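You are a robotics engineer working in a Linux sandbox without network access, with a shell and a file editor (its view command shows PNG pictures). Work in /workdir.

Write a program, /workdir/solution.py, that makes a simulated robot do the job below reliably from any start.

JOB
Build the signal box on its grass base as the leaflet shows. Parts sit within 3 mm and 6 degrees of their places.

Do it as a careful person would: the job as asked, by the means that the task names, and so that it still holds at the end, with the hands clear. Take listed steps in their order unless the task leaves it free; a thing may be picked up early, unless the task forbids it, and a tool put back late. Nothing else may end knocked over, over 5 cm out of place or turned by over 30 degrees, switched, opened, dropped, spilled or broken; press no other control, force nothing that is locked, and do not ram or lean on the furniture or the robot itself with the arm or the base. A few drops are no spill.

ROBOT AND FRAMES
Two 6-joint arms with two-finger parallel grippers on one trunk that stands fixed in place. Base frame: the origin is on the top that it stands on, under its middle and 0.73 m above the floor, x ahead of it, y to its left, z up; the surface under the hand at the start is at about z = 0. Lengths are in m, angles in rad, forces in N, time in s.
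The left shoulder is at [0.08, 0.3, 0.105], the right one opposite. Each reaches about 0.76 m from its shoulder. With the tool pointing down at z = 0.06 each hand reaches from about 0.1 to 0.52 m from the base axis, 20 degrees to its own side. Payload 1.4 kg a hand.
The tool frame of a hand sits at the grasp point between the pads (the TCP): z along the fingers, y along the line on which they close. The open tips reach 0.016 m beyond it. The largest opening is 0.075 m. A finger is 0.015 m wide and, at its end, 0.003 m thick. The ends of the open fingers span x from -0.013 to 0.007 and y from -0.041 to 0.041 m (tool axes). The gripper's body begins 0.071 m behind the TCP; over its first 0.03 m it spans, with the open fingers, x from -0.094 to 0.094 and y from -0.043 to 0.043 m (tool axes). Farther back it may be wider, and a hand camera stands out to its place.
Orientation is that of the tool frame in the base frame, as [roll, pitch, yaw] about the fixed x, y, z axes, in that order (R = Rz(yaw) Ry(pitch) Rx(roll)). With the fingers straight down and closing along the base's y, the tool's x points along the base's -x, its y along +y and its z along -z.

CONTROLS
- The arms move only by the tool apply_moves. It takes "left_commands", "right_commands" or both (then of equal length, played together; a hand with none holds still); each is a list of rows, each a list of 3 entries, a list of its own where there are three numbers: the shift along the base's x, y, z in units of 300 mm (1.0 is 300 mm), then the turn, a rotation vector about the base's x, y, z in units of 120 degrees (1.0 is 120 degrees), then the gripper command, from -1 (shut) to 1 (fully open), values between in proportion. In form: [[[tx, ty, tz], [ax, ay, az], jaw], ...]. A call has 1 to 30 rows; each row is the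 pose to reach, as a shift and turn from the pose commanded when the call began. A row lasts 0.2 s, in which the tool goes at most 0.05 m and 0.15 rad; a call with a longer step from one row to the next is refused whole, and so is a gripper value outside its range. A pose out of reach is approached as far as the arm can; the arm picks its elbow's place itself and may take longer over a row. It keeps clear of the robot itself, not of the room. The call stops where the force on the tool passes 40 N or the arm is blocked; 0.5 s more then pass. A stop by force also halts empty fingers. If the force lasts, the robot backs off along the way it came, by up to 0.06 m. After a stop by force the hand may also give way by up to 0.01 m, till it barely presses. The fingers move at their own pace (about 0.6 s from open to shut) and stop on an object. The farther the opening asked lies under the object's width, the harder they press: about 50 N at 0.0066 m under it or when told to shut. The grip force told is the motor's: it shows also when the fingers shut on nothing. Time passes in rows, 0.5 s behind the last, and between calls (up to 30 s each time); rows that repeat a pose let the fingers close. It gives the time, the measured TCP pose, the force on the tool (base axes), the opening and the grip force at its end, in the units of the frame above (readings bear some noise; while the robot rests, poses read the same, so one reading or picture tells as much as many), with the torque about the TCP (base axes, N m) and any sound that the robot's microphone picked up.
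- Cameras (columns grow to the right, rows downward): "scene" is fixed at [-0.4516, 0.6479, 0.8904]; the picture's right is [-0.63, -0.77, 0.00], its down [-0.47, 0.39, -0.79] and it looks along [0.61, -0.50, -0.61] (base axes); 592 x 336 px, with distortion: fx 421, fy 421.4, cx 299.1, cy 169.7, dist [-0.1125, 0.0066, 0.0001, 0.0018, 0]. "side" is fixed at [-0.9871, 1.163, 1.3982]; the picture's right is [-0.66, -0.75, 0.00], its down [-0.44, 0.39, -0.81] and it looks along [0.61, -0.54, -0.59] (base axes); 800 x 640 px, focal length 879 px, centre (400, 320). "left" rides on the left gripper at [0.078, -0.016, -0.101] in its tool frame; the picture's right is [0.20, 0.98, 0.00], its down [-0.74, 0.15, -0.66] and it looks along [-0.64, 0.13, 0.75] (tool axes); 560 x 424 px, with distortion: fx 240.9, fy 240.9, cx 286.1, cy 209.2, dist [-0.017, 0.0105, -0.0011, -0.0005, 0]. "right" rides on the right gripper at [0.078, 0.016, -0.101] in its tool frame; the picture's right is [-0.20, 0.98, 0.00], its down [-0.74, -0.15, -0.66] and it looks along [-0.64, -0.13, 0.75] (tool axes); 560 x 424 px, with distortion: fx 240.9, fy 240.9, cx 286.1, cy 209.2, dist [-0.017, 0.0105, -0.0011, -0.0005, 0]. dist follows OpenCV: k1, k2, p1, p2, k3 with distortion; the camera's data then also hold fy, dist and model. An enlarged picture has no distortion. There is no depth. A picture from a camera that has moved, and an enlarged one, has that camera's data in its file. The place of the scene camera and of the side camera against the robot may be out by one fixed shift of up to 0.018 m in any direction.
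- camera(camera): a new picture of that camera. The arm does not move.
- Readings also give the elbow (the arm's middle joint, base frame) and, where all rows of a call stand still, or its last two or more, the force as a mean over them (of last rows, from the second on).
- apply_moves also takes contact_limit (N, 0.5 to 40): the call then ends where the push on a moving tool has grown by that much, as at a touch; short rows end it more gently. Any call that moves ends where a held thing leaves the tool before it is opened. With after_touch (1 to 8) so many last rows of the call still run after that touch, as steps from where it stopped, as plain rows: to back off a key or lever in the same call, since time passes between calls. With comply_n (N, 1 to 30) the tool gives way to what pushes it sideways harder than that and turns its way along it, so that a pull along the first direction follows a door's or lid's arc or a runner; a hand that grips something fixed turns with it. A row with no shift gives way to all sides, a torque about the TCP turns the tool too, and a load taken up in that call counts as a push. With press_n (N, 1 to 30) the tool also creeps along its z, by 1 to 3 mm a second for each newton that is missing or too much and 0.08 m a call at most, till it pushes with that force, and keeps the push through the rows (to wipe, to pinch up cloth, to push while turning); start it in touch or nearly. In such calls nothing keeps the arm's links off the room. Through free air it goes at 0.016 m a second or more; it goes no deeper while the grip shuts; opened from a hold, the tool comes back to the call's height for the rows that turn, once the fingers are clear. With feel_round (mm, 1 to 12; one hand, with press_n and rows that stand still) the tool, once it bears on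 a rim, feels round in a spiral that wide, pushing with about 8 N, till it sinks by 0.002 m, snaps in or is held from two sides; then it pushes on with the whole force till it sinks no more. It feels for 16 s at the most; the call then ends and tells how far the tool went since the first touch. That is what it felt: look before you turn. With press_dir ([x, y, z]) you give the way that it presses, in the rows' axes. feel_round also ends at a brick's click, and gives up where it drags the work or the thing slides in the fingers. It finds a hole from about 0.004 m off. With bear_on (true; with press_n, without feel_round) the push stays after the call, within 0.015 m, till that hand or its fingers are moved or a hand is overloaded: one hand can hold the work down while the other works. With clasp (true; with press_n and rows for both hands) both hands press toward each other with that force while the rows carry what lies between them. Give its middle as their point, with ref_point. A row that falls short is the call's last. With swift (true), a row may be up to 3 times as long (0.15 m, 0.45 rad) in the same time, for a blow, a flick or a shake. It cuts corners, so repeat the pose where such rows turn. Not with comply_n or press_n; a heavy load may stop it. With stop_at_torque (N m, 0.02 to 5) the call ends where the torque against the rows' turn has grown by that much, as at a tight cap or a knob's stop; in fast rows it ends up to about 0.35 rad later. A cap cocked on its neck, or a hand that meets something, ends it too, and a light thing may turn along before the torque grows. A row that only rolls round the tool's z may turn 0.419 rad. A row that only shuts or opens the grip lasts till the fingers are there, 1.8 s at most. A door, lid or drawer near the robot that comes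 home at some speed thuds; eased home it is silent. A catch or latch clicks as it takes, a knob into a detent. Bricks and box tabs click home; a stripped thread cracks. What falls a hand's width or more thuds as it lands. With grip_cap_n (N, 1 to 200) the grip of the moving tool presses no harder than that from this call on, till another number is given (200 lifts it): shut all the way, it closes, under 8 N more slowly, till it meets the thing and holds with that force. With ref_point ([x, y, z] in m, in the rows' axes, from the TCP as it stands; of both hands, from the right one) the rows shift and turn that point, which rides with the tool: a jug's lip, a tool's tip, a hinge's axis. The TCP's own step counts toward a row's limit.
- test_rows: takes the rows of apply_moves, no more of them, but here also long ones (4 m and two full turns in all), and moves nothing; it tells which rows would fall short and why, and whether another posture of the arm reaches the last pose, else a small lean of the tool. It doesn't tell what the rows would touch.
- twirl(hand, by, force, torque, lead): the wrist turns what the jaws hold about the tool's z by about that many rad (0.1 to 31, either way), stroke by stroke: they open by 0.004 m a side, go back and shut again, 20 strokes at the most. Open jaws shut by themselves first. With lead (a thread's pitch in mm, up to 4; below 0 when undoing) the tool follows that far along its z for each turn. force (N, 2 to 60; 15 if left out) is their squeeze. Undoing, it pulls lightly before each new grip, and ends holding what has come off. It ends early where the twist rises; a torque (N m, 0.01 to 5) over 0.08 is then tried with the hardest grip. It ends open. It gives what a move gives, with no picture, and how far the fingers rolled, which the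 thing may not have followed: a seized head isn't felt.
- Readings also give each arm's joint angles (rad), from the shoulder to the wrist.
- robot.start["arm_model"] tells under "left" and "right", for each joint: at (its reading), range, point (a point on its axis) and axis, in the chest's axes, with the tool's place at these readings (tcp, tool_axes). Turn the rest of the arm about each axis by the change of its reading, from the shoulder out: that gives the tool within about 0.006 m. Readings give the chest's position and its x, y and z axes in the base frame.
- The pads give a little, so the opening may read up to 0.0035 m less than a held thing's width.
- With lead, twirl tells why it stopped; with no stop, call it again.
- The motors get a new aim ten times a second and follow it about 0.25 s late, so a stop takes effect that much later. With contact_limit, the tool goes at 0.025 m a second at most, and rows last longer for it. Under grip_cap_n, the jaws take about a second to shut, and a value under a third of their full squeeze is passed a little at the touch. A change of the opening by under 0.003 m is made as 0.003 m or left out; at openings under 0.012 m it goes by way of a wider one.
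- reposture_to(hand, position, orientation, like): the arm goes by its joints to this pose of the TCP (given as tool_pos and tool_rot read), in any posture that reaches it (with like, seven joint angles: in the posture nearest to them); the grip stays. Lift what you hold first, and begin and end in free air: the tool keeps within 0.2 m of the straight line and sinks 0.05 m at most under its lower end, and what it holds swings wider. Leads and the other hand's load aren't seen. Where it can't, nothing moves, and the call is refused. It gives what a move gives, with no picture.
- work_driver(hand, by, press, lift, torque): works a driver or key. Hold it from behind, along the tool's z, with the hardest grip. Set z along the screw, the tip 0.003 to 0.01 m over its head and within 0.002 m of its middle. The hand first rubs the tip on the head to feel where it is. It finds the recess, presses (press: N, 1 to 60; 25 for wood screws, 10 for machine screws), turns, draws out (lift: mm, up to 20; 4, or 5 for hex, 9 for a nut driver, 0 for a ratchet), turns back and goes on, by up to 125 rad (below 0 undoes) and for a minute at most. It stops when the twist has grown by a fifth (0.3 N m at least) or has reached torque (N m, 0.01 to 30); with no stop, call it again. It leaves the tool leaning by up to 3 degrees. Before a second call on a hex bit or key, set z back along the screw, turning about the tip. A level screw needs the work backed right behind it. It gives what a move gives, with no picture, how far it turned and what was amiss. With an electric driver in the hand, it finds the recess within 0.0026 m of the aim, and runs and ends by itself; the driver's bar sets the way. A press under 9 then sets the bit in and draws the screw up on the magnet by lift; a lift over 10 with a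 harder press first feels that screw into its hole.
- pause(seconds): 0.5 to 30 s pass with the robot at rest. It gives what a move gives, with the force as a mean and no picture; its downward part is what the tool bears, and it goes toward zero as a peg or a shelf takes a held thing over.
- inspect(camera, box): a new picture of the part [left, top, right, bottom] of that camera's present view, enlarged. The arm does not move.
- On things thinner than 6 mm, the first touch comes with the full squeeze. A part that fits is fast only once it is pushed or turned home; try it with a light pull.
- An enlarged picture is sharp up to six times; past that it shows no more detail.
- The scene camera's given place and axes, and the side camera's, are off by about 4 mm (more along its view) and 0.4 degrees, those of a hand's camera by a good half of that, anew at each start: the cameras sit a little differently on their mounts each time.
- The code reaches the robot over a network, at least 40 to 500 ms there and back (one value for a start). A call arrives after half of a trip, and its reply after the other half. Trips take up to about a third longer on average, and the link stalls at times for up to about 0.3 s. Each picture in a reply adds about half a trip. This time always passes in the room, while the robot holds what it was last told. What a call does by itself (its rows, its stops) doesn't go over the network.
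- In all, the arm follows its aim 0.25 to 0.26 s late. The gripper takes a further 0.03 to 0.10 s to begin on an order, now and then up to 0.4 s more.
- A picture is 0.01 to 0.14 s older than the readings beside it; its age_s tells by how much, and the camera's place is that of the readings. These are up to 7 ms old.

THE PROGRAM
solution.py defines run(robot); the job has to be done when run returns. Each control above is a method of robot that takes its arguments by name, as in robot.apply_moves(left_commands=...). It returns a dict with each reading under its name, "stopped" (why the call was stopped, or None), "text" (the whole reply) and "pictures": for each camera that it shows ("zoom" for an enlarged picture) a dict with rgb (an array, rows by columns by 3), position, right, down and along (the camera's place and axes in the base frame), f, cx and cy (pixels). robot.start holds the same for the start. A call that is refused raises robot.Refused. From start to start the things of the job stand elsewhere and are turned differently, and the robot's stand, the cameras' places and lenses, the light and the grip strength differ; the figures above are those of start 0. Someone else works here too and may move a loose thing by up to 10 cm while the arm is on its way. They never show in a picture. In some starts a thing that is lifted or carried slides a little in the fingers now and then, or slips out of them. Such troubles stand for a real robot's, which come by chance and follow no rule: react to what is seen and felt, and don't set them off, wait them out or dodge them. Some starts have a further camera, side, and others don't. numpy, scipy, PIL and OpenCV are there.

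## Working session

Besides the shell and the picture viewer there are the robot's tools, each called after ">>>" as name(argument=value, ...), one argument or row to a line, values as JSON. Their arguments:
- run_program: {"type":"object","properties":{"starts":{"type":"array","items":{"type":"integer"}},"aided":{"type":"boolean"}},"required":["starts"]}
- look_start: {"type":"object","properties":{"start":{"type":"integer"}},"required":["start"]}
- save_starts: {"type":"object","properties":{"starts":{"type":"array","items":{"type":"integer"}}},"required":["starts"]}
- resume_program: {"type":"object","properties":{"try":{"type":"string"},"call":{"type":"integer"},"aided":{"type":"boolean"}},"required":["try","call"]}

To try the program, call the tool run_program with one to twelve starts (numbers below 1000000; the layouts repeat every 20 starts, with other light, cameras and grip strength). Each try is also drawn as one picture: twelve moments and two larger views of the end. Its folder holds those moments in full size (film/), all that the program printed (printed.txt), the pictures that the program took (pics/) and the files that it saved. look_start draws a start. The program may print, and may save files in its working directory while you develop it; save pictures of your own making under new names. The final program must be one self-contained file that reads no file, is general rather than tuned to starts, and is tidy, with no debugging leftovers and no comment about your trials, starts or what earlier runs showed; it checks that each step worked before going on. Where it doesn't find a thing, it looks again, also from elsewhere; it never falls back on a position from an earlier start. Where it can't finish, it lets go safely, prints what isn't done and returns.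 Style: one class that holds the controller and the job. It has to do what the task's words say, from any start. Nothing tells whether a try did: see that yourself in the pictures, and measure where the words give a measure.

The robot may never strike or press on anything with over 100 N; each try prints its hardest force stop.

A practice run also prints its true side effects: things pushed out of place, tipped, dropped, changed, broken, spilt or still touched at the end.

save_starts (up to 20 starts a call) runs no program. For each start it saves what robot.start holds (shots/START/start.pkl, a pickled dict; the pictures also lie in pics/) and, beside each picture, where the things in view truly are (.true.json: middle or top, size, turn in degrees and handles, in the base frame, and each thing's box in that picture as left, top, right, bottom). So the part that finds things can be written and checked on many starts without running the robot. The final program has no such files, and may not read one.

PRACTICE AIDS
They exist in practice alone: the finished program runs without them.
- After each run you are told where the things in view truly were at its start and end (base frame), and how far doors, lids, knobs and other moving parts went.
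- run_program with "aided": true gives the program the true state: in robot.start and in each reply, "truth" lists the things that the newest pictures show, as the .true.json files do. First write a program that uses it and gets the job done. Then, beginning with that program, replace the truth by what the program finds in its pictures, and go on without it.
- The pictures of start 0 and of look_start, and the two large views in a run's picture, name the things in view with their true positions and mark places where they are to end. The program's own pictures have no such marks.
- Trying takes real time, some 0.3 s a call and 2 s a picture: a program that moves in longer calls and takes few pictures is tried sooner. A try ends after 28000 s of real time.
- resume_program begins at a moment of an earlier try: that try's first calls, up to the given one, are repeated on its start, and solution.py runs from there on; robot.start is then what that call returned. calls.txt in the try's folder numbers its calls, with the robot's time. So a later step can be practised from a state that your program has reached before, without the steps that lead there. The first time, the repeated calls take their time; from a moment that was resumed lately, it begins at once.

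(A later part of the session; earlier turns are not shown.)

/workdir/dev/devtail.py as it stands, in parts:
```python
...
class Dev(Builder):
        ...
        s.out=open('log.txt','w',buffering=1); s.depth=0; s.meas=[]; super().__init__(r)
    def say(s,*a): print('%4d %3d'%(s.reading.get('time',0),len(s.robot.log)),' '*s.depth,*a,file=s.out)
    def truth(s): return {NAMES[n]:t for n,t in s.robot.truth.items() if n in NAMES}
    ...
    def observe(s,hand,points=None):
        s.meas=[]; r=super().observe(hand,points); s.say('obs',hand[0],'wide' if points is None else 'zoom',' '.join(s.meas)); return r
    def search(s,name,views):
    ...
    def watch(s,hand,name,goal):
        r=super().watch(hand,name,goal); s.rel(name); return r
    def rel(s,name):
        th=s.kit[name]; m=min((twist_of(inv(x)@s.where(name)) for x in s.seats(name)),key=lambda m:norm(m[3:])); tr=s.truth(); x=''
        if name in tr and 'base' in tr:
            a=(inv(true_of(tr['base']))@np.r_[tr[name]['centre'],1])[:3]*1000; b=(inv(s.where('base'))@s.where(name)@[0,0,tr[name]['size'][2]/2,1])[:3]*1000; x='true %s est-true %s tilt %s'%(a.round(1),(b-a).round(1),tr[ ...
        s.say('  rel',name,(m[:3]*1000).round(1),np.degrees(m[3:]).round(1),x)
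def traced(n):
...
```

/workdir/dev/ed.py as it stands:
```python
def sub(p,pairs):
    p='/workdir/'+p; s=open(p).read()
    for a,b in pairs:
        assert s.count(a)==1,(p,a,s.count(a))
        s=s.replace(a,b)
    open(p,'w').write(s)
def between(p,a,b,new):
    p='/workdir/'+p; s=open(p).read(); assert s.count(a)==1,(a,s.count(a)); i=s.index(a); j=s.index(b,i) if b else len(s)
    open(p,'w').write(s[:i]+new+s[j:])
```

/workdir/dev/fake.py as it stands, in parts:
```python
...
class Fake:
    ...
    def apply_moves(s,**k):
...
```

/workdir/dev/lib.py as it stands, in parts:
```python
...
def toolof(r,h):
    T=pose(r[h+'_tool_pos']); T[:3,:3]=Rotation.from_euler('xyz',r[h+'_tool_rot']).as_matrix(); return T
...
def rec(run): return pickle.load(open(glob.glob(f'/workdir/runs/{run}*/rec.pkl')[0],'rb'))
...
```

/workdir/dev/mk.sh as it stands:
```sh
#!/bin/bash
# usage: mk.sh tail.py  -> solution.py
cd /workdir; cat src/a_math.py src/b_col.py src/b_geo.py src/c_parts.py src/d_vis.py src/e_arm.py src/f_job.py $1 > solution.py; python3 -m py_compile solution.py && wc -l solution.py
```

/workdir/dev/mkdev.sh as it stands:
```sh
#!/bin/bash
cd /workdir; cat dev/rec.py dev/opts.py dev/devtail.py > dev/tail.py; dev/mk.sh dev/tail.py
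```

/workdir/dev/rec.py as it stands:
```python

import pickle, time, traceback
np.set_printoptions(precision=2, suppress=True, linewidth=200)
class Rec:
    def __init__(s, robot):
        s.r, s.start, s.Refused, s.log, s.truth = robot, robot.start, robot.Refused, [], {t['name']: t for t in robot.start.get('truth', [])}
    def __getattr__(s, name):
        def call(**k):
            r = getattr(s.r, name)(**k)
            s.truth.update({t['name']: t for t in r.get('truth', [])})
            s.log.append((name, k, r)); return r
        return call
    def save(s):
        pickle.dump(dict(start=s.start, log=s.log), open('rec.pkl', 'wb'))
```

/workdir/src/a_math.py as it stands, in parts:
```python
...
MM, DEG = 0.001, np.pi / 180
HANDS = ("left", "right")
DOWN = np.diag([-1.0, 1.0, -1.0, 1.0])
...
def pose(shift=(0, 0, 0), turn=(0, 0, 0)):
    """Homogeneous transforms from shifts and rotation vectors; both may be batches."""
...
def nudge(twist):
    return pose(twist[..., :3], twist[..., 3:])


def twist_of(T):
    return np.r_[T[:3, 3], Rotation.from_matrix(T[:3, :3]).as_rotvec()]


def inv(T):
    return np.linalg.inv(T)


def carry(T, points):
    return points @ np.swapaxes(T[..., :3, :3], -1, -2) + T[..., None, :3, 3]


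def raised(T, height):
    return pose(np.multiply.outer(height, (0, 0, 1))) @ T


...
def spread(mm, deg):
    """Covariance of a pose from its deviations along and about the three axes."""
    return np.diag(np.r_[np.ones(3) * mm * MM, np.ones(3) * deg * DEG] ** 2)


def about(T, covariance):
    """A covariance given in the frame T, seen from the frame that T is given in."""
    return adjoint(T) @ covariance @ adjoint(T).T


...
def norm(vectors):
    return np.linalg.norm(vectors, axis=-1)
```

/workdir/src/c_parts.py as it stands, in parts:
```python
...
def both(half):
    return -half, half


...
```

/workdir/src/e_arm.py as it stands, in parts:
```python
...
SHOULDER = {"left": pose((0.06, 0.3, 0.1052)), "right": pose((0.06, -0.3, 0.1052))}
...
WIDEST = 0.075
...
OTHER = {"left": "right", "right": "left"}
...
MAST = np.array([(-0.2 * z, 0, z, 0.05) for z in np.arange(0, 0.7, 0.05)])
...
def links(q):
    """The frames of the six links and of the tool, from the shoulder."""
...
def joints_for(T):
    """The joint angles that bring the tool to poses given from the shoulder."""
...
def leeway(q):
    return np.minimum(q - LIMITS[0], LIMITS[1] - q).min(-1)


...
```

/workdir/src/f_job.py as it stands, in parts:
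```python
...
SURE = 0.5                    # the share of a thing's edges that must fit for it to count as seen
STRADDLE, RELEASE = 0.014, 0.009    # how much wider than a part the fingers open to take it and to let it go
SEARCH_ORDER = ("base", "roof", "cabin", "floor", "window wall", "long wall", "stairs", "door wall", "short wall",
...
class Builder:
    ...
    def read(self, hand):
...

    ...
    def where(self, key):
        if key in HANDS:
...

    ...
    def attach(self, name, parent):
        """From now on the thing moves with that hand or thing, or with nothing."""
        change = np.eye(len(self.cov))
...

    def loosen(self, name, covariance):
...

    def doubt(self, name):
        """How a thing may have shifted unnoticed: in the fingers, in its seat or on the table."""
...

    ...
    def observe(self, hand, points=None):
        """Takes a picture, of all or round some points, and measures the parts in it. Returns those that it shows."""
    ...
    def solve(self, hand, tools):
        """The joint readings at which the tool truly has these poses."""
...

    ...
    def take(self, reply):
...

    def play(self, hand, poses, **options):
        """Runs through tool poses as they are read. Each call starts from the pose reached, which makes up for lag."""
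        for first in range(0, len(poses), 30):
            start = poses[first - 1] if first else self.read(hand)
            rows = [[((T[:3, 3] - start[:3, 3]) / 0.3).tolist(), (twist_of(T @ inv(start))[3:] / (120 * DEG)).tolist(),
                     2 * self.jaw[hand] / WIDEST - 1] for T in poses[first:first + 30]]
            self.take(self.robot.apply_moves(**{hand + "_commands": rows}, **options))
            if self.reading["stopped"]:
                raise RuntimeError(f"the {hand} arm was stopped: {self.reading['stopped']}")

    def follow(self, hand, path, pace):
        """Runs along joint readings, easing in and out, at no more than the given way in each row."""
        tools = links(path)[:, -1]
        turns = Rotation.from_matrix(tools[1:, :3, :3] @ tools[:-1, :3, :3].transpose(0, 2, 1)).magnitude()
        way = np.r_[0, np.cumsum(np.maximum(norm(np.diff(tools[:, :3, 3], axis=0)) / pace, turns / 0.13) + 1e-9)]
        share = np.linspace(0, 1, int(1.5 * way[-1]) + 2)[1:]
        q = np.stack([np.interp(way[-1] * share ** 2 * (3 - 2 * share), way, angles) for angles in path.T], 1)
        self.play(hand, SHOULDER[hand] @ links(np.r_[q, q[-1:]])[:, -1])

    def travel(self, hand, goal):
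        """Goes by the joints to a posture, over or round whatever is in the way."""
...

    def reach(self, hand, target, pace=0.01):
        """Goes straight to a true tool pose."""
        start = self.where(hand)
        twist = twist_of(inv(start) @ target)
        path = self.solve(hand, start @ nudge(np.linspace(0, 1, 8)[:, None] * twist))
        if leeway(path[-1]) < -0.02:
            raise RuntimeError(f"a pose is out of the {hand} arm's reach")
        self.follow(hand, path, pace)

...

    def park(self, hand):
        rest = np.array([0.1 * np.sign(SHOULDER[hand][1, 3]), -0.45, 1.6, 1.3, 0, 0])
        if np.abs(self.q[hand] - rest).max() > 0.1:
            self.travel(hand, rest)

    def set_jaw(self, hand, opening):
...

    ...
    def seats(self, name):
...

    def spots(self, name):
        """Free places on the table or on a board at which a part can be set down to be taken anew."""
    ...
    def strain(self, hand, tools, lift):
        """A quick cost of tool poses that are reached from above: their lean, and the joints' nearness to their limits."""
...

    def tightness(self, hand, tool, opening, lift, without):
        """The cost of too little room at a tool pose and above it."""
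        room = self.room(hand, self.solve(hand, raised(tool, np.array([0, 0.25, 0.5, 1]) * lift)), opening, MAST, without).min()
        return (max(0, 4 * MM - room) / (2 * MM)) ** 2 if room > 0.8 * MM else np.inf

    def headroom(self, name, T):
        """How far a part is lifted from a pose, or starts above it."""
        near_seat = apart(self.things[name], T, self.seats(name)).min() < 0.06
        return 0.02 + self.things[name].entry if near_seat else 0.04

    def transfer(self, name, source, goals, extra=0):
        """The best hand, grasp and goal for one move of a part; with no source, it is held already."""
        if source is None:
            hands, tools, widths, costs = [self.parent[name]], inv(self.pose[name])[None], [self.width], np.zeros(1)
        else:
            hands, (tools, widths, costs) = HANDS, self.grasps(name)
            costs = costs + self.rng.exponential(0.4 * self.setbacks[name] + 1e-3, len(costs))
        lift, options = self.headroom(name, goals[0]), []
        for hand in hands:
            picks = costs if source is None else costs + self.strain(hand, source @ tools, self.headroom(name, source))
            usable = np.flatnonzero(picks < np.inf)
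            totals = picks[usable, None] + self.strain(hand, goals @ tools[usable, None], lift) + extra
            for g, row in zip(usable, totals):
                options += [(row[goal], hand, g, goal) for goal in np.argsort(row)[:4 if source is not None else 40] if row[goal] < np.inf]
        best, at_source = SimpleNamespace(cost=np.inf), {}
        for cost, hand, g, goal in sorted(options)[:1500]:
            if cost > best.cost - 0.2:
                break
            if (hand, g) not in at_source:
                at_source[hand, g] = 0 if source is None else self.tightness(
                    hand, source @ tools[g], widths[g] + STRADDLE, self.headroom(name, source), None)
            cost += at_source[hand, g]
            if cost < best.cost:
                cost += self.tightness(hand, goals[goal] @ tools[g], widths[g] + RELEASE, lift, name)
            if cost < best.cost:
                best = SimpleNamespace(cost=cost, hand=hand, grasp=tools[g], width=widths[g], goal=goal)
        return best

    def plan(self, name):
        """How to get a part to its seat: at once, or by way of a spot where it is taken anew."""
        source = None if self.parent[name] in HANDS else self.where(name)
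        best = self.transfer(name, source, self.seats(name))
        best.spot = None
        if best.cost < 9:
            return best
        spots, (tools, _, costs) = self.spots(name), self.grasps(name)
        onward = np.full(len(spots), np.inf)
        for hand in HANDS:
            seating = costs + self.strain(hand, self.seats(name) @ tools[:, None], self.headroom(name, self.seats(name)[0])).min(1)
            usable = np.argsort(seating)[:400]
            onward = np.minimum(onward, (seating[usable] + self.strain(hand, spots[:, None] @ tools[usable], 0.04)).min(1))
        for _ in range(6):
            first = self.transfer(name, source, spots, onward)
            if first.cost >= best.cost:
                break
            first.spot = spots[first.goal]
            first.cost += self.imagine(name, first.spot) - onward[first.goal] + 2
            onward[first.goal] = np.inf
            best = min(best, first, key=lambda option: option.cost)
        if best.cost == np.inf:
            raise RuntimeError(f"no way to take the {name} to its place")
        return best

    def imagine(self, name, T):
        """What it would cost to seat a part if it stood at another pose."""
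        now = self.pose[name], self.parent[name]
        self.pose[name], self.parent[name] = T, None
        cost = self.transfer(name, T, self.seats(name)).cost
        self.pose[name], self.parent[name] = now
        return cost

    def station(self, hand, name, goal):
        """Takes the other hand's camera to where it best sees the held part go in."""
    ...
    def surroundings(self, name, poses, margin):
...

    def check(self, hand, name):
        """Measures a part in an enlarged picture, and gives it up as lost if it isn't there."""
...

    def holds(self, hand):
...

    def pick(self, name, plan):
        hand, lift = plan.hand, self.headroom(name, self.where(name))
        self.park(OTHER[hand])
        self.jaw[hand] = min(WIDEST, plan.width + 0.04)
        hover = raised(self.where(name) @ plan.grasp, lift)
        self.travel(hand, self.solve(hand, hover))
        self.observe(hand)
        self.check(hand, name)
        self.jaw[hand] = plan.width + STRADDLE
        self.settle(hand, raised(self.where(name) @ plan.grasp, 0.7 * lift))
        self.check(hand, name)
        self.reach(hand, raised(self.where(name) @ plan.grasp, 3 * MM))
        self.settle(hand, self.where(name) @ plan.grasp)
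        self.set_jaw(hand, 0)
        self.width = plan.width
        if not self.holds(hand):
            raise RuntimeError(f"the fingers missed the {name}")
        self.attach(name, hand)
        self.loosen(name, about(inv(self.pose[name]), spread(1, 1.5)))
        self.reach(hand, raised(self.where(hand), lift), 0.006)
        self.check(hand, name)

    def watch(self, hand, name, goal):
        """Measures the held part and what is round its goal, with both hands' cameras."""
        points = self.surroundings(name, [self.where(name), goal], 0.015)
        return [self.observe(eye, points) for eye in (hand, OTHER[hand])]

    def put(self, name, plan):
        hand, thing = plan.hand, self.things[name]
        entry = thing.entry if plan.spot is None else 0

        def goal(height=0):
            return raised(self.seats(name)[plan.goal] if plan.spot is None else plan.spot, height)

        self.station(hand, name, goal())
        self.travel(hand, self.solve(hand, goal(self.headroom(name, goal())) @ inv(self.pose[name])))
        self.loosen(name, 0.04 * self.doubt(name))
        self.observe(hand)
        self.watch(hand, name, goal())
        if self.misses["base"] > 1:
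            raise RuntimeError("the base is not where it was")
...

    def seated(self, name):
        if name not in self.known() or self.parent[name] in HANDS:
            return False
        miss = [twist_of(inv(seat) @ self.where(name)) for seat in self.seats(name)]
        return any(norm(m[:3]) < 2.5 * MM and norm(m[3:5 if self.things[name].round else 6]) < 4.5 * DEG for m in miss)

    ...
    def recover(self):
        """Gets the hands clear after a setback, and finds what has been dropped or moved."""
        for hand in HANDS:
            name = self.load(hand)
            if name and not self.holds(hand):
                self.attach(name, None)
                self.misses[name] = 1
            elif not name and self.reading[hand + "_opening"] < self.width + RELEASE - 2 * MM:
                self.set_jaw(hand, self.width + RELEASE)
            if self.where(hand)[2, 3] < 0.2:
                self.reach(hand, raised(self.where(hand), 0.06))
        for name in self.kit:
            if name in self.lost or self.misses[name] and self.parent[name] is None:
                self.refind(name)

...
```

```bash
cd /workdir/dev; export OMP_NUM_THREADS=1; cat > t22.py <<'E'
from lib import *
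R=rec(sys.argv[1]); a,b_=int(sys.argv[2]),int(sys.argv[3])
C={h:toolof(R['start'],h) for h in HANDS}; Q={h:joints_for(inv(SHOULDER[h])@C[h]) for h in HANDS}; QC=dict(Q)
for i,(n,k,r) in enumerate(R['log']):
    if n!='apply_moves': continue
    for h in HANDS:
        rows=k.get(h+'_commands')
        if not rows: continue
        T=C[h].copy(); T[:3,3]+=np.array(rows[-1][0])*.3; T[:3,:3]=Rotation.from_rotvec(np.array(rows[-1][1])*120*DEG).as_matrix()@T[:3,:3]; C[h]=T
        qc=joints_for(inv(SHOULDER[h])@T); q=joints_for(inv(SHOULDER[h])@toolof(r,h))
        if a<=i+1<=b_: print(i+1,h[0],len(rows),'dc',((qc-QC[h])*1000).round().astype(int),'dq',((q-Q[h])*1000).round().astype(int),'c-q',((qc-q)*1000).round().astype(int))
        Q[h]=q; QC[h]=qc
E
python3 t22.py 013_start20 56 165 | tr -s ' '
```

```text
56 r 1 dc [0 0 0 0 0 0] dq [-3 -1 1 -1 6 0] c-q [ 2 -2 2 -10 1 7]
57 r 10 dc [-592 456 178 -97 57 -81] dq [-587 448 175 -94 50 -66] c-q [ -4 6 5 -13 9 -8]
60 r 5 dc [ 67 -9 45 -31 17 -225] dq [ 61 1 47 -37 21 -225] c-q [ 2 -4 3 -8 4 -7]
61 r 2 dc [ 7 -11 0 3 -5 2] dq [ 4 -7 2 -2 1 -1] c-q [ 5 -8 0 -3 -1 -4]
62 r 2 dc [ 2 -5 -2 5 -6 3] dq [ 6 -5 -1 0 -3 1] c-q [ 1 -8 -1 2 -4 -3]
63 r 2 dc [-4 1 -2 5 -3 2] dq [ 3 -2 -1 1 -5 2] c-q [-5 -5 -1 6 -2 -3]
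65 r 5 dc [ -4 25 78 -99 2 -8] dq [ -6 16 74 -86 0 -1] c-q [ -3 4 2 -7 0 -10]
66 r 2 dc [ 2 14 12 -26 2 -7] dq [ -2 16 10 -22 2 -13] c-q [ 1 2 4 -11 0 -4]
67 r 2 dc [ 4 -2 2 -4 0 6] dq [ 3 2 8 -12 1 1] c-q [ 1 -2 -2 -3 -1 1]
68 r 2 dc [ 0 -4 -6 8 -1 5] dq [-1 -3 -3 1 -1 2] c-q [ 2 -3 -5 3 0 5]
69 r 2 dc [ 1 -1 -3 6 0 4] dq [ 3 -1 -6 2 -1 4] c-q [ 1 -3 -2 7 2 5]
70 r 3 dc [0 0 0 0 0 0] dq [ 0 0 -1 1 2 0] c-q [ 1 -2 -1 6 0 5]
71 r 12 dc [ 1 -44 -122 166 0 1] dq [ 2 -46 -117 162 0 2] c-q [-1 -1 -7 10 0 3]
73 l 13 dc [-228 131 442 -421 -691 391] dq [-220 129 445 -421 -690 399] c-q [ -5 -3 6 -15 -10 1]
74 r 30 dc [1141 123 -862 389 -25 1085] dq [1146 115 -863 393 -27 1084] c-q [-6 7 -6 6 2 5]
75 r 18 dc [ 184 570 -20 -149 -82 117] dq [ 176 570 -18 -140 -72 119] c-q [ 2 7 -7 -3 -7 3]
79 r 4 dc [ 2 13 52 -66 -5 -3] dq [ 1 23 32 -54 -6 -1] c-q [ 2 -3 13 -14 -7 1]
80 r 2 dc [ 0 -10 20 -11 1 -2] dq [ 0 -3 24 -13 1 -1] c-q [ 2 -11 9 -12 -7 0]
81 r 2 dc [ 0 -8 -4 2 -1 -1] dq [ 1 -18 13 -10 -1 1] c-q [ 2 -1 -8 0 -6 -2]
82 r 2 dc [ -1 10 -17 11 1 -2] dq [ 1 5 -20 2 -3 0] c-q [ 0 4 -4 9 -3 -4]
85 r 2 dc [-1 2 8 9 2 -1] dq [ 0 1 13 4 0 0] c-q [-1 5 -9 14 0 -5]
86 r 2 dc [-1 1 -5 5 2 -1] dq [-4 0 -1 2 2 -1] c-q [ 2 7 -12 17 0 -5]
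87 r 2 dc [ 3 1 -4 3 1 0] dq [ 3 2 -4 5 0 1] c-q [ 2 6 -12 15 1 -5]
88 r 2 dc [ 0 -1 0 -2 0 0] dq [ 0 0 -1 0 0 0] c-q [ 2 5 -12 14 1 -6]
91 r 2 dc [ 0 -2 9 -11 0 0] dq [ 0 1 -1 0 0 0] c-q [ 3 2 -1 2 1 -5]
92 r 2 dc [ 1 -2 18 -21 0 1] dq [ 2 -1 18 -16 0 0] c-q [ 2 2 -1 -2 1 -5]
93 r 2 dc [ -1 1 9 -14 0 1] dq [-1 1 3 -4 0 -1] c-q [ 1 1 5 -12 1 -3]
94 r 2 dc [ 0 0 9 -14 0 2] dq [ 1 0 6 -6 0 1] c-q [ -1 2 8 -19 2 -3]
95 r 2 dc [-2 0 3 -8 0 0] dq [-2 2 -2 1 -1 -2] c-q [ 0 0 13 -27 3 -1]
96 r 2 dc [ 0 -2 5 -8 1 2] dq [-1 -5 10 -9 2 0] c-q [ 1 3 8 -27 2 1]
97 r 2 dc [ 1 3 -5 1 -1 2] dq [ 0 1 -1 0 0 0] c-q [ 3 5 5 -27 1 3]
100 r 3 dc [0 0 0 0 0 0] dq [ 2 3 5 -23 -1 2] c-q [ 1 3 0 -4 2 1]
101 r 5 dc [ -1 -9 -85 94 0 -1] dq [ -1 -3 -82 83 1 -1] c-q [ 2 -3 -3 7 1 2]
104 l 13 dc [ 219 -141 -441 425 685 -381] dq [ 212 -142 -434 398 665 -370] c-q [ 2 -3 -1 12 11 -10]
105 r 22 dc [-1017 -89 -21 213 82 -1259] dq [-1015 -93 -31 231 76 -1253] c-q [ -1 1 7 -11 8 -4]
108 r 4 dc [ -1 3 56 -66 6 1] dq [ -2 3 57 -69 7 1] c-q [ 0 2 5 -7 7 -4]
109 r 2 dc [ 1 0 0 3 -1 0] dq [ 0 2 0 1 -1 -1] c-q [ 1 0 5 -5 7 -3]
110 r 2 dc [ 1 -1 0 2 0 1] dq [ 0 -1 4 0 1 0] c-q [ 1 1 1 -4 5 -2]
111 r 2 dc [ 0 0 -4 2 -1 1] dq [ 1 2 -1 0 0 0] c-q [ 1 -1 -2 -3 5 -1]
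113 r 5 dc [ 0 0 94 -96 -1 1] dq [ 1 0 86 -90 1 -1] c-q [ 0 -1 5 -9 3 1]
114 r 2 dc [ -1 1 17 -18 -2 2] dq [ -1 0 18 -18 0 1] c-q [ 1 0 5 -9 1 3]
115 r 3 dc [0 0 0 0 0 0] dq [ 3 3 -2 1 -2 1] c-q [ -2 -3 7 -10 2 2]
116 r 11 dc [ 0 0 -159 159 0 0] dq [ -1 2 -157 143 0 -1] c-q [-1 -4 5 6 2 3]
118 l 16 dc [-585 17 451 -234 -656 378] dq [-581 16 449 -213 -635 361] c-q [ -2 -2 1 -10 -11 6]
119 r 30 dc [1091 -695 831 -160 22 2375] dq [1090 -705 840 -148 25 2375] c-q [-1 6 -5 -6 -1 3]
120 r 4 dc [ -3 42 7 -20 1 -2] dq [ -6 47 4 -17 1 0] c-q [ 2 1 -1 -9 -1 1]
124 r 4 dc [ -5 21 44 -71 -7 -8] dq [ -5 23 40 -74 -3 0] c-q [ 2 -2 2 -6 -5 -7]
125 r 2 dc [ 0 -2 3 3 -4 -8] dq [ 4 -2 6 -2 -9 -7] c-q [-2 -1 -1 -2 0 -8]
126 r 2 dc [-4 0 -3 4 5 -1] dq [-6 1 -2 0 2 1] c-q [ -1 -2 -2 3 3 -10]
127 r 2 dc [ 2 -1 -1 4 3 -2] dq [ 0 -1 -1 2 0 -1] c-q [ 0 -2 -2 5 6 -11]
130 r 2 dc [ 0 -2 0 4 4 -3] dq [ 0 -1 1 2 1 -9] c-q [ 0 -3 -3 7 9 -5]
131 r 2 dc [ 0 -1 0 1 3 6] dq [ 2 -1 -1 1 -1 0] c-q [-1 -3 -2 8 13 1]
132 r 2 dc [-2 0 1 1 3 6] dq [-3 0 0 1 8 1] c-q [ 0 -3 -2 7 8 6]
133 r 2 dc [ 2 0 1 0 -5 6] dq [4 0 0 0 0 7] c-q [-2 -3 -1 7 3 4]
136 r 2 dc [-2 0 1 0 -4 -3] dq [-5 0 -1 1 0 -1] c-q [ 0 -3 0 6 -1 2]
137 r 2 dc [ 2 0 2 -1 -4 -2] dq [ 0 -1 1 0 0 0] c-q [ 3 -2 1 4 -4 0]
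138 r 2 dc [ 2 0 1 -1 -4 -2] dq [ 3 0 3 -1 -4 -1] c-q [ 2 -2 0 4 -4 -1]
139 r 2 dc [-1 0 -2 -1 1 -2] dq [-1 1 0 -1 0 1] c-q [ 2 -2 -2 4 -3 -4]
142 r 2 dc [ 0 -1 -2 0 1 -3] dq [ 1 4 -7 1 -1 -1] c-q [ 0 -7 3 3 -1 -6]
143 r 2 dc [-2 -5 5 -1 2 -2] dq [-3 -2 0 1 0 -3] c-q [ 1 -11 8 0 1 -6]
144 r 2 dc [ 1 -3 5 -2 2 1] dq [1 0 1 1 1 0] c-q [ 1 -14 11 -3 2 -5]
147 r 2 dc [ 0 -4 4 -3 1 0] dq [ -1 -11 11 -2 -1 -3] c-q [ 2 -6 4 -4 3 -2]
148 r 2 dc [ 1 7 -7 -2 2 3] dq [ 5 2 0 -5 0 2] c-q [-2 -1 -3 -1 6 0]
149 r 2 dc [-4 5 -7 3 2 2] dq [-6 6 -5 0 3 -2] c-q [ 0 -2 -4 2 5 3]
150 r 2 dc [ 2 -1 -1 3 0 3] dq [ 1 -1 1 -1 -1 1] c-q [ 1 -1 -6 6 6 6]
153 r 2 dc [ 1 2 5 -5 1 3] dq [2 0 0 0 0 0] c-q [-1 1 -1 2 6 9]
154 r 2 dc [ -1 4 13 -15 1 3] dq [ -1 6 12 -13 2 8] c-q [-1 -1 0 0 5 5]
155 r 2 dc [ 0 0 10 -12 -1 -4] dq [ 0 1 6 -7 0 1] c-q [-1 -2 4 -5 3 -1]
156 r 2 dc [ 0 0 7 -9 -1 -6] dq [ 5 -3 7 -8 -2 0] c-q [-6 1 4 -7 4 -7]
157 r 2 dc [-5 3 0 -2 0 -6] dq [-6 2 -1 1 1 -2] c-q [ -5 2 6 -10 3 -10]
158 r 2 dc [ 1 1 2 -3 -1 -3] dq [ 2 0 1 -1 0 2] c-q [ -7 3 6 -12 3 -16]
159 r 2 dc [-1 1 0 -2 0 -6] dq [-3 4 -4 3 2 -4] c-q [ -4 0 10 -17 0 -18]
162 r 3 dc [0 0 0 0 0 0] dq [ -1 4 8 -12 0 -8] c-q [ -3 -4 2 -5 0 -10]
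163 r 5 dc [ -2 -16 -86 102 0 -2] dq [ -3 -13 -82 89 1 -3] c-q [-2 -7 -2 8 0 -9]
```

```bash
cd /workdir; cat > dev/opts.py <<'E'
CHEAT=True; VERBOSE=False; TRACE=()
def main(b):
    h='right'; b.park('left'); b.ground=0
    T=pose((.3,-.1,.2))@DOWN; b.travel(h,b.solve(h,T))
    T0=b.read(h); C=np.zeros(3)
    def go(d,n=1,hold=0,tag='',**k):
        d=np.array(d,float)*MM; rows=[[(d*(i+1)/n/.3).tolist(),[0,0,0],1] for i in range(n)]; rows+=rows[-1:]*hold
        b.take(b.robot.apply_moves(right_commands=rows,**k)); C[:]+=d; a=(b.read(h)[:3,3]-T0[:3,3]-C)*1000
        b.take(b.robot.pause(seconds=1.5)); c=(b.read(h)[:3,3]-T0[:3,3]-C)*1000
        b.say(tag,(d*1000).round(1),a.round(1),'creep',(c-a).round(1))
    for i in range(6): go((0,0,0),tag='zero')
    for i in range(8): go((.5,0,0),tag='x')
    for i in range(8): go((0,.5,0),tag='y')
    for i in range(4): go((0,0,10),3,1,'up'); go((0,0,-10),3,1,'dn')
    for i in range(3): go((0,0,10),10,3,'up slow'); go((0,0,-10),10,3,'dn slow')
    for i in range(6): go((0,0,-2),2,0,'step')
    for i in range(4): go((0,0,-2),2,0,'lim',contact_limit=5)
E
dev/mkdev.sh
```

```text
1495 solution.py
```

>>> run_program(
  starts=[20],
  aided=true,
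)

```text
start 20: the program ran to its end; ended at 180 s after 94 calls; force stops 0; side effects: none; picture: runs/014_start20/film.png
truly, at the start (base frame, m): signal box base middle [0.298, -0.044, 0.035], turned -161.0 degrees; brick staircase middle [0.407, -0.414, 0.047], turned -88.0 degrees; window wall middle [0.389, 0.287, 0.035], turned -90.0 degrees; long plain wall middle [0.442, 0.287, 0.035], turned -90.0 degrees; door wall middle [0.414, 0.193, 0.035], turned 0.0 degrees; short plain wall middle [0.414, 0.143, 0.035], turned 0.0 degrees; cabin floor middle [0.262, 0.277, 0.025], turned -87.0 degrees; lever frame middle [0.312, 0.157, 0.023], turned -96.0 degrees; iron stove middle [0.327, 0.345, 0.025], turned -27.0 degrees; glazed cabin middle [0.399, -0.263, 0.03], turned -26.0 degrees; slate roof middle [0.242, -0.288, 0.028], turned -171.0 degrees; brick chimney middle [0.428, -0.366, 0.027], turned 160.0 degrees; water butt middle [0.271, -0.443, 0.021], turned 151.0 degrees; signal box roof board middle [0.333, -0.328, 0.013], turned -88.0 degrees; signal box wall board middle [0.334, 0.235, 0.013], turned -90.0 degrees; signal box leaflet middle [0.628, -0.07, 0.133], turned -89.0 degrees
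truly, at the end (base frame, m): signal box base middle [0.298, -0.044, 0.035], turned -161.0 degrees; brick staircase middle [0.407, -0.414, 0.047], turned -88.0 degrees; window wall middle [0.389, 0.287, 0.035], turned -90.0 degrees; long plain wall middle [0.442, 0.287, 0.035], turned -90.0 degrees; door wall middle [0.414, 0.193, 0.035], turned 0.0 degrees; short plain wall middle [0.414, 0.143, 0.035], turned 0.0 degrees; cabin floor middle [0.262, 0.277, 0.025], turned -87.0 degrees; lever frame middle [0.312, 0.157, 0.023], turned -96.0 degrees; iron stove middle [0.327, 0.345, 0.025], turned -27.0 degrees; glazed cabin middle [0.399, -0.263, 0.03], turned -26.0 degrees; slate roof middle [0.242, -0.288, 0.028], turned -171.0 degrees; brick chimney middle [0.428, -0.366, 0.027], turned 160.0 degrees; water butt middle [0.271, -0.443, 0.021], turned 151.0 degrees; signal box wall board middle [0.334, 0.235, 0.013], turned -90.0 degrees; signal box roof board middle [0.333, -0.328, 0.013], turned -88.0 degrees; signal box leaflet middle [0.628, -0.07, 0.133], turned -89.0 degrees
cpu 0 seated 0
```

```bash
cd /workdir; cut -c10- runs/014_start20/log.txt | tr -s ' '
```

```text
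 zero [0. 0. 0.] [-0.1 -0.1 0. ] creep [-0.1 -0.1 0. ]
 zero [0. 0. 0.] [-0.2 -0.2 0.1] creep [-0.1 -0.1 0. ]
 zero [0. 0. 0.] [-0.3 -0.3 0.1] creep [-0.1 0. 0. ]
 zero [0. 0. 0.] [-0.4 -0.4 0.1] creep [0. 0. 0.1]
 zero [0. 0. 0.] [-0.5 -0.4 0.2] creep [ 0. -0.1 0. ]
 zero [0. 0. 0.] [-0.5 -0.5 0.3] creep [0. 0. 0.]
 x [0.5 0. 0. ] [-1. -0.3 0.3] creep [0. 0. 0.1]
 x [0.5 0. 0. ] [-0.9 -0.9 0.2] creep [-0.1 -0.1 0. ]
 x [0.5 0. 0. ] [-1.5 -1. 0.1] creep [ 0. -0.1 0. ]
 x [0.5 0. 0. ] [-1.7 -0.8 0.4] creep [0.1 0. 0. ]
 x [0.5 0. 0. ] [-1.2 -0.9 1.2] creep [ 0. -0.1 0. ]
 x [0.5 0. 0. ] [-1. -0.8 1.2] creep [0.2 0.1 0.1]
 x [0.5 0. 0. ] [-1. -1.3 1.3] creep [-0.3 0. -0.1]
 x [0.5 0. 0. ] [-1.8 -1.4 1.2] creep [ 1. 0.6 -0.1]
 y [0. 0.5 0. ] [-0.7 -1.3 1.1] creep [0. 0. 0.1]
 y [0. 0.5 0. ] [-0.6 -1.8 1.2] creep [0. 0. 0.]
 y [0. 0.5 0. ] [-1. -1.5 0.9] creep [0. 0. 0.]
 y [0. 0.5 0. ] [-1. -2. 0.9] creep [0.1 0.1 0. ]
 y [0. 0.5 0. ] [-1.2 -1.8 1. ] creep [0. 0.1 0. ]
 y [0. 0.5 0. ] [-0.6 -1.5 0.7] creep [-0.1 0. 0.1]
 y [0. 0.5 0. ] [-0.9 -1.6 0.8] creep [-0.1 0. -0.1]
 y [0. 0.5 0. ] [-1. -2. 0.7] creep [ 0. 0. -0.1]
 up [ 0. 0. 10.] [-2.3 -2.2 -8.8] creep [ 0.2 -0.1 0. ]
 dn [ 0. 0. -10.] [ -3.7 -3.3 -10. ] creep [0.1 0.1 0. ]
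 up [ 0. 0. 10.] [-1.3 -2.4 -8.5] creep [0. 0. 0.1]
 dn [ 0. 0. -10.] [-3.7 -3.1 -9.8] creep [0.1 0. 0. ]
 up [ 0. 0. 10.] [-1.4 -1.6 -8.3] creep [-0.1 -0.1 0.1]
 dn [ 0. 0. -10.] [-3.5 -3.4 -9.6] creep [0. 0.1 0. ]
 up [ 0. 0. 10.] [-1.1 -2.1 -8.8] creep [0. 0. 0.1]
 dn [ 0. 0. -10.] [-3.5 -2.9 -9.7] creep [0. 0. 0.]
 up slow [ 0. 0. 10.] [-1.7 -2. -7.9] creep [0. 0. 0.1]
 dn slow [ 0. 0. -10.] [-3.9 -3.7 -9.5] creep [-0.1 -0.1 0. ]
 up slow [ 0. 0. 10.] [-1.9 -2.5 -8. ] creep [0.1 0. 0. ]
 dn slow [ 0. 0. -10.] [-4. -3.1 -9.4] creep [0. 0. 0.]
 up slow [ 0. 0. 10.] [-1.6 -1.9 -8.2] creep [0.1 0.1 0. ]
 dn slow [ 0. 0. -10.] [-3.9 -3.1 -9.1] creep [0. 0. 0.]
 step [ 0. 0. -2.] [-3.2 -2.7 -9. ] creep [0.1 0.1 0. ]
 step [ 0. 0. -2.] [-3.4 -2.9 -9.7] creep [0. 0. 0.]
 step [ 0. 0. -2.] [-3.9 -3.6 -9.7] creep [ 0.2 0.2 -0.5]
 step [ 0. 0. -2.] [ -4.2 -3.4 -10.1] creep [ 0.4 0.3 -0.3]
 step [ 0. 0. -2.] [-3.9 -3.9 -9.5] creep [0. 0.3 0. ]
 step [ 0. 0. -2.] [-3.8 -3.2 -9.6] creep [ 0.1 0.2 -0.3]
 lim [ 0. 0. -2.] [-3.4 -4.1 -9.4] creep [0.1 0.4 0. ]
 lim [ 0. 0. -2.] [-3.9 -3.8 -9.6] creep [0.1 0.1 0. ]
 lim [ 0. 0. -2.] [-4.7 -3.7 -9.7] creep [0. 0. 0.]
 lim [ 0. 0. -2.] [-4.3 -3.5 -8.5] creep [-0.1 0. 0. ]
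```

```bash
cd /workdir/dev && python3 - <<'E'
from ed import *
f='src/f_job.py'
sub(f,[('STRADDLE, RELEASE = 0.014, 0.009    # how much wider than a part the fingers open to take it and to let it go',
'''STRADDLE = (0.014, 0.009, 0.006)    # how much wider than a part the fingers open to take it, as the room allows
RELEASE = (0.009, 0.006)            # the same, to let it go'''),
('''    def play(self, hand, poses, **options):
        """Runs through tool poses as they are read. Each call starts from the pose reached, which makes up for lag."""
''','''    def play(self, hand, poses, **options):
        """Runs through tool poses as they are read; True if a touch that was felt for has ended it.
        Each call starts from the pose reached, which makes up for the soft joints."""
'''),
('''            if self.reading["stopped"]:
                raise RuntimeError(f"the {hand} arm was stopped: {self.reading['stopped']}")
''','''            if self.load(hand) and self.jaw[hand] == 0 and not self.holds(hand):
                raise RuntimeError(f"the {self.load(hand)} has slipped out of the fingers")
            if self.reading["stopped"] and "contact_limit" not in options:
                raise RuntimeError(f"the {hand} arm was stopped: {self.reading['stopped']}")
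            if self.reading["stopped"]:
                return True
        return False
'''),
('def follow(self, hand, path, pace):','def follow(self, hand, path, pace, **options):'),
('        self.play(hand, SHOULDER[hand] @ links(np.r_[q, q[-1:]])[:, -1])','        return self.play(hand, SHOULDER[hand] @ links(np.r_[q, q[-1:]])[:, -1], **options)'),
('self.width + RELEASE - 2 * MM:\n                self.set_jaw(hand, self.width + RELEASE)','self.width + 4 * MM:\n                self.set_jaw(hand, self.width + RELEASE[-1])'),
])
between(f,'    def reach(self','    def park(','''    def reach(self, hand, *targets, pace=0.01, **options):
        """Goes straight through true tool poses."""
        stops = [self.where(hand), *targets]
        path = self.solve(hand, np.concatenate([a @ nudge(np.linspace(0, 1, 8)[:, None] * twist_of(inv(a) @ b)) for a, b in zip(stops, stops[1:])]))
        if leeway(path[-1]) < -0.02:
            raise RuntimeError(f"a pose is out of the {hand} arm's reach")
        return self.follow(hand, path, pace, **options)

    def stray(self, hand, target):
        """How far the fingertips, or the corners of what they hold, are to the side of where a tool pose has them."""
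        load = self.load(hand)
        points = carry(self.pose[load], self.things[load].box) if load else np.array([(0, y, 0.016) for y in both(0.02)])
        misses = carry(self.where(hand), points) - carry(target, points)
        return norm(misses * (1, 1, 0.25)).max()

    def settle(self, hand, target, tolerance):
        """Comes down to a true tool pose, again and again till it is met: the joints' friction then acts alike each time."""
        for attempt in range(8):
            self.reach(hand, raised(target, 5 * MM), target, pace=0.004)
            if self.stray(hand, target) < tolerance * (1 + attempt / 8):
                return

''')
between(f,'    def tightness(','    def headroom(','''    def tightness(self, hand, tool, width, gaps, lift, without):
        """The cost of too little room at a tool pose and above it, and the opening that leaves the most."""
        q, options = self.solve(hand, raised(tool, np.array([0, 0.25, 0.5, 1]) * lift)), []
        least = -2 * MM if self.load(hand) else 0.8 * MM
        for extra in gaps:
            room = self.room(hand, q, width + extra, MAST, without).min()
            cost = sum((max(0, 4 * MM - clearance) / (2 * MM)) ** 2 for clearance in (room, extra / 2))
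            options.append((cost if room > least else np.inf, width + extra))
            if not least - (extra - gaps[-1]) / 2 < room < 4 * MM:
                break
        return min(options)

''')
between(f,'        best, at_source =','    def imagine(','''        best, at_source = SimpleNamespace(cost=np.inf), {}
        for cost, hand, g, goal in sorted(options)[:2500]:
            if cost > best.cost - 0.2:
                break
            if (hand, g) not in at_source:
                at_source[hand, g] = (0, None) if source is None else self.tightness(
                    hand, source @ tools[g], widths[g], STRADDLE, self.headroom(name, source), None)
            picking, straddle = at_source[hand, g]
            if cost + picking < best.cost:
                putting, release = self.tightness(hand, goals[goal] @ tools[g], widths[g], RELEASE, lift, name)
                if cost + picking + putting < best.cost:
                    best = SimpleNamespace(cost=cost + picking + putting, hand=hand, grasp=tools[g], width=widths[g],
                                           straddle=straddle, release=release, goal=goal, spot=None)
        return best

    def plan(self, name):
        """How to get a part to its seat: at once, or by way of a spot where it is taken anew."""
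        source = None if self.parent[name] in HANDS else self.where(name)
        best = self.transfer(name, source, self.seats(name))
        if best.cost < 9 or best.cost < np.inf and name.endswith("wall"):
            return best
        spots, (tools, _, costs) = self.spots(name), self.grasps(name)
        onward = np.full(len(spots), np.inf)
        for hand in HANDS:
            seating = costs + self.strain(hand, self.seats(name) @ tools[:, None], self.headroom(name, self.seats(name)[0])).min(1)
            usable = np.argsort(seating)[:400]
            onward = np.minimum(onward, (seating[usable] + self.strain(hand, spots[:, None] @ tools[usable], 0.04)).min(1))
        for _ in range(6 * (not name.endswith("wall"))):
            first = self.transfer(name, source, spots, onward)
            if first.cost >= best.cost:
                break
            first.spot = spots[first.goal]
            first.cost += self.imagine(name, first.spot) - onward[first.goal] + 2
            onward[first.goal] = np.inf
            best = min(best, first, key=lambda option: option.cost)
        if best.cost == np.inf:
            raise RuntimeError(f"no way to take the {name} to its place")
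        return best

''')
between(f,'    def pick(self','    def seated(','''    def pick(self, name, plan):
        hand, lift = plan.hand, self.headroom(name, self.where(name))

        def tool(height=0):
            return raised(self.where(name) @ plan.grasp, height)

        self.park(OTHER[hand])
        self.jaw[hand] = min(WIDEST, plan.width + 0.04)
        self.travel(hand, self.solve(hand, tool(lift)))
        self.observe(hand)
        self.check(hand, name)
        self.jaw[hand] = plan.straddle
        self.settle(hand, tool(0.6 * lift), MM)
        self.check(hand, name)
        for height in (5 * MM, 0):
            if self.reach(hand, tool(height), pace=0.005, contact_limit=8) and self.where(hand)[2, 3] > tool(2 * MM)[2, 3]:
                raise RuntimeError(f"the fingers met something on their way down to the {name}")
        self.width = plan.width
        self.set_jaw(hand, 0)
        if not self.holds(hand):
            raise RuntimeError(f"the fingers missed the {name}")
        self.attach(name, hand)
        self.loosen(name, about(inv(self.pose[name]), spread(1, 1.5)))
        self.reach(hand, raised(self.where(hand), lift), pace=0.006)
        self.check(hand, name)

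    def watch(self, hand, name, goal):
        """Measures the held part and what is round its goal, with both hands' cameras."""
        points = self.surroundings(name, [self.where(name), goal], 0.015)
        return [self.observe(eye, points) for eye in (hand, OTHER[hand])]

    def above(self, name, goal):
        """How high the highest corner of a part is above where it should be."""
        corners = self.things[name].box
        return (carry(self.where(name), corners) - carry(goal, corners))[:, 2].max()

    def lower(self, hand, name, goal, force):
        """Lets the held part straight down till it bears on something."""
        while (height := self.above(name, goal)) > -2 * MM:
            if self.reach(hand, raised(goal, max(height - 0.015, -3 * MM)) @ inv(self.pose[name]), pace=0.002, contact_limit=force) or height < 0.012:
                return

    def put(self, name, plan):
        hand, thing = plan.hand, self.things[name]
        entry = thing.entry if plan.spot is None else 0

        def goal(height=0):
            return raised(self.seats(name)[plan.goal] if plan.spot is None else plan.spot, height)

        self.station(hand, name, goal())
        self.travel(hand, self.solve(hand, goal(self.headroom(name, goal())) @ inv(self.pose[name])))
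        self.loosen(name, 0.04 * self.doubt(name))
        self.observe(hand)
        self.watch(hand, name, goal())
        if self.misses["base"] > 1:
            raise RuntimeError("the base is not where it was")
        for attempt in range(12):
            dither = pose(self.rng.normal(size=3) * (1, 1, 0) * min(attempt, 4) * 0.12 * MM)
            inside = self.above(name, goal()) < entry - 8 * MM
            for _ in range(0 if inside else 3):
                self.settle(hand, dither @ goal(entry + 3 * MM) @ inv(self.pose[name]), 0.4 * MM if entry else MM)
                self.watch(hand, name, goal())
                if self.stray(hand, dither @ goal(entry + 3 * MM) @ inv(self.pose[name])) < (0.6 * MM if entry else 2 * MM):
                    break
            self.lower(hand, name, dither @ goal(), 10 if inside else 5)
            self.watch(hand, name, goal())
            if self.above(name, goal()) < 1.8 * MM:
                break
        else:
            raise RuntimeError(f"the {name} doesn't go in")
        self.set_jaw(hand, plan.release)
        self.attach(name, "base" if plan.spot is None else None)
        self.loosen(name, about(pose(thing.middle), spread(0.7, 1)))
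        self.reach(hand, raised(self.where(hand), self.headroom(name, goal())))
        self.watch(hand, name, goal())

''')
between('dev/devtail.py','    def reach(','    def watch(','''    def reach(s,hand,*targets,**k):
        r=super().reach(hand,*targets,**k); target=targets[-1]; d=(s.where(hand)-target)[:3,3]*1000
        if VERBOSE and len(targets)==1: s.say('reach z %.1f'%(target[2,3]*1000),d.round(1),'F',np.array(s.reading[hand+'_ft_force']),'op %.1f'%(s.reading[hand+'_opening']*1000),(s.reading['stopped'] or '')[:40])
        return r
    def settle(s,hand,target,tol):
        n=len(s.robot.log); super().settle(hand,target,tol)
        if VERBOSE: s.say('settle',len(s.robot.log)-n,'%.1f'%(s.stray(hand,target)*1000))
''')
sub('dev/devtail.py',[("s.say('obs',hand[0],'wide' if points is None else 'zoom',' '.join(s.meas)); return r","\n        if VERBOSE>1 or 'MISS' in ''.join(s.meas): s.say('obs',hand[0],'wide' if points is None else 'zoom',' '.join(s.meas))\n        return r"),
("r=super().watch(hand,name,goal); s.rel(name); return r","r=super().watch(hand,name,goal); s.seen=' '.join(''.join(c for c,n in (('P',name),('b','base'),('o',s.kit[name].on)) if n in x) or '-' for x in r); s.rel(name); return r"),
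("x='true %s est-true %s tilt %s'%(a.round(1),(b-a).round(1),tr[name]['tilt'])","x='err %s tilt %s'%((b-a).round(1),tr[name]['tilt'])"),
("s.say('  rel',name,","s.say('  rel',s.seen,"),
("def say(s,*a): print('%4d %3d'%(s.reading.get('time',0),len(s.robot.log)),' '*s.depth,*a,file=s.out)","def say(s,*a): print('%d'%len(s.robot.log),' '.join(' '.join(map(str,a)).split()).replace('[ ','[').replace(' ]',']'),file=s.out)"),
])
E
cd ..; echo "CHEAT=True; VERBOSE=True; TRACE=('pick','put','seek','recover','refind')
def main(b): b.build()" > dev/opts.py; dev/mkdev.sh
```

```text
1525 solution.py
```

>>> run_program(
  starts=[20],
  aided=true,
)

```text
start 20: the program ran to its end; ended at 1477 s after 826 calls; force stops 0; side effects: sb stove is still touched; picture: runs/015_start20/film.png
truly, at the start (base frame, m): signal box base middle [0.298, -0.044, 0.035], turned -161.0 degrees; brick staircase middle [0.407, -0.414, 0.047], turned -88.0 degrees; window wall middle [0.389, 0.287, 0.035], turned -90.0 degrees; long plain wall middle [0.442, 0.287, 0.035], turned -90.0 degrees; door wall middle [0.414, 0.193, 0.035], turned 0.0 degrees; short plain wall middle [0.414, 0.143, 0.035], turned 0.0 degrees; cabin floor middle [0.262, 0.277, 0.025], turned -87.0 degrees; lever frame middle [0.312, 0.157, 0.023], turned -96.0 degrees; iron stove middle [0.327, 0.345, 0.025], turned -27.0 degrees; glazed cabin middle [0.399, -0.263, 0.03], turned -26.0 degrees; slate roof middle [0.242, -0.288, 0.028], turned -171.0 degrees; brick chimney middle [0.428, -0.366, 0.027], turned 160.0 degrees; water butt middle [0.271, -0.443, 0.021], turned 151.0 degrees; signal box roof board middle [0.333, -0.328, 0.013], turned -88.0 degrees; signal box wall board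 middle [0.334, 0.235, 0.013], turned -90.0 degrees; signal box leaflet middle [0.628, -0.07, 0.133], turned -89.0 degrees
truly, at the end (base frame, m): signal box base middle [0.298, -0.044, 0.035], turned -161.0 degrees; brick staircase middle [0.22, -0.062, 0.055], turned -161.0 degrees; window wall middle [0.288, -0.015, 0.043], turned -161.0 degrees; long plain wall middle [0.308, -0.073, 0.043], turned 19.0 degrees; door wall middle [0.351, -0.027, 0.043], turned -71.0 degrees; cabin floor middle [0.298, -0.044, 0.082], turned -161.0 degrees; lever frame middle [0.312, 0.157, 0.023], turned -96.0 degrees; iron stove middle [0.265, -0.07, 0.099], turned -114.0 degrees; glazed cabin middle [0.399, -0.263, 0.03], turned -26.0 degrees; slate roof middle [0.242, -0.288, 0.028], turned -171.0 degrees; brick chimney middle [0.428, -0.366, 0.027], turned 160.0 degrees; water butt middle [0.369, 0.003, 0.029], turned -136.0 degrees; signal box roof board middle [0.333, -0.328, 0.013], turned -88.0 degrees; signal box wall board middle [0.334, 0.235, 0.013], turned -90.0 degrees; signal box leaflet middle [0.628, -0.07, 0.133], turned -89.0 degrees
  File "solution.py", line 1433, in recover
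    self.reach(hand, raised(self.where(hand), 0.06))
  File "solution.py", line 1498, in reach
    r=super().reach(hand,*targets,**k); target=targets[-1]; d=(s.where(hand)-target)[:3,3]*1000
  File "solution.py", line 1167, in reach
    raise RuntimeError(f"a pose is out of the {hand} arm's reach")
RuntimeError: a pose is out of the left arm's reach

cpu 162 seated 7
```

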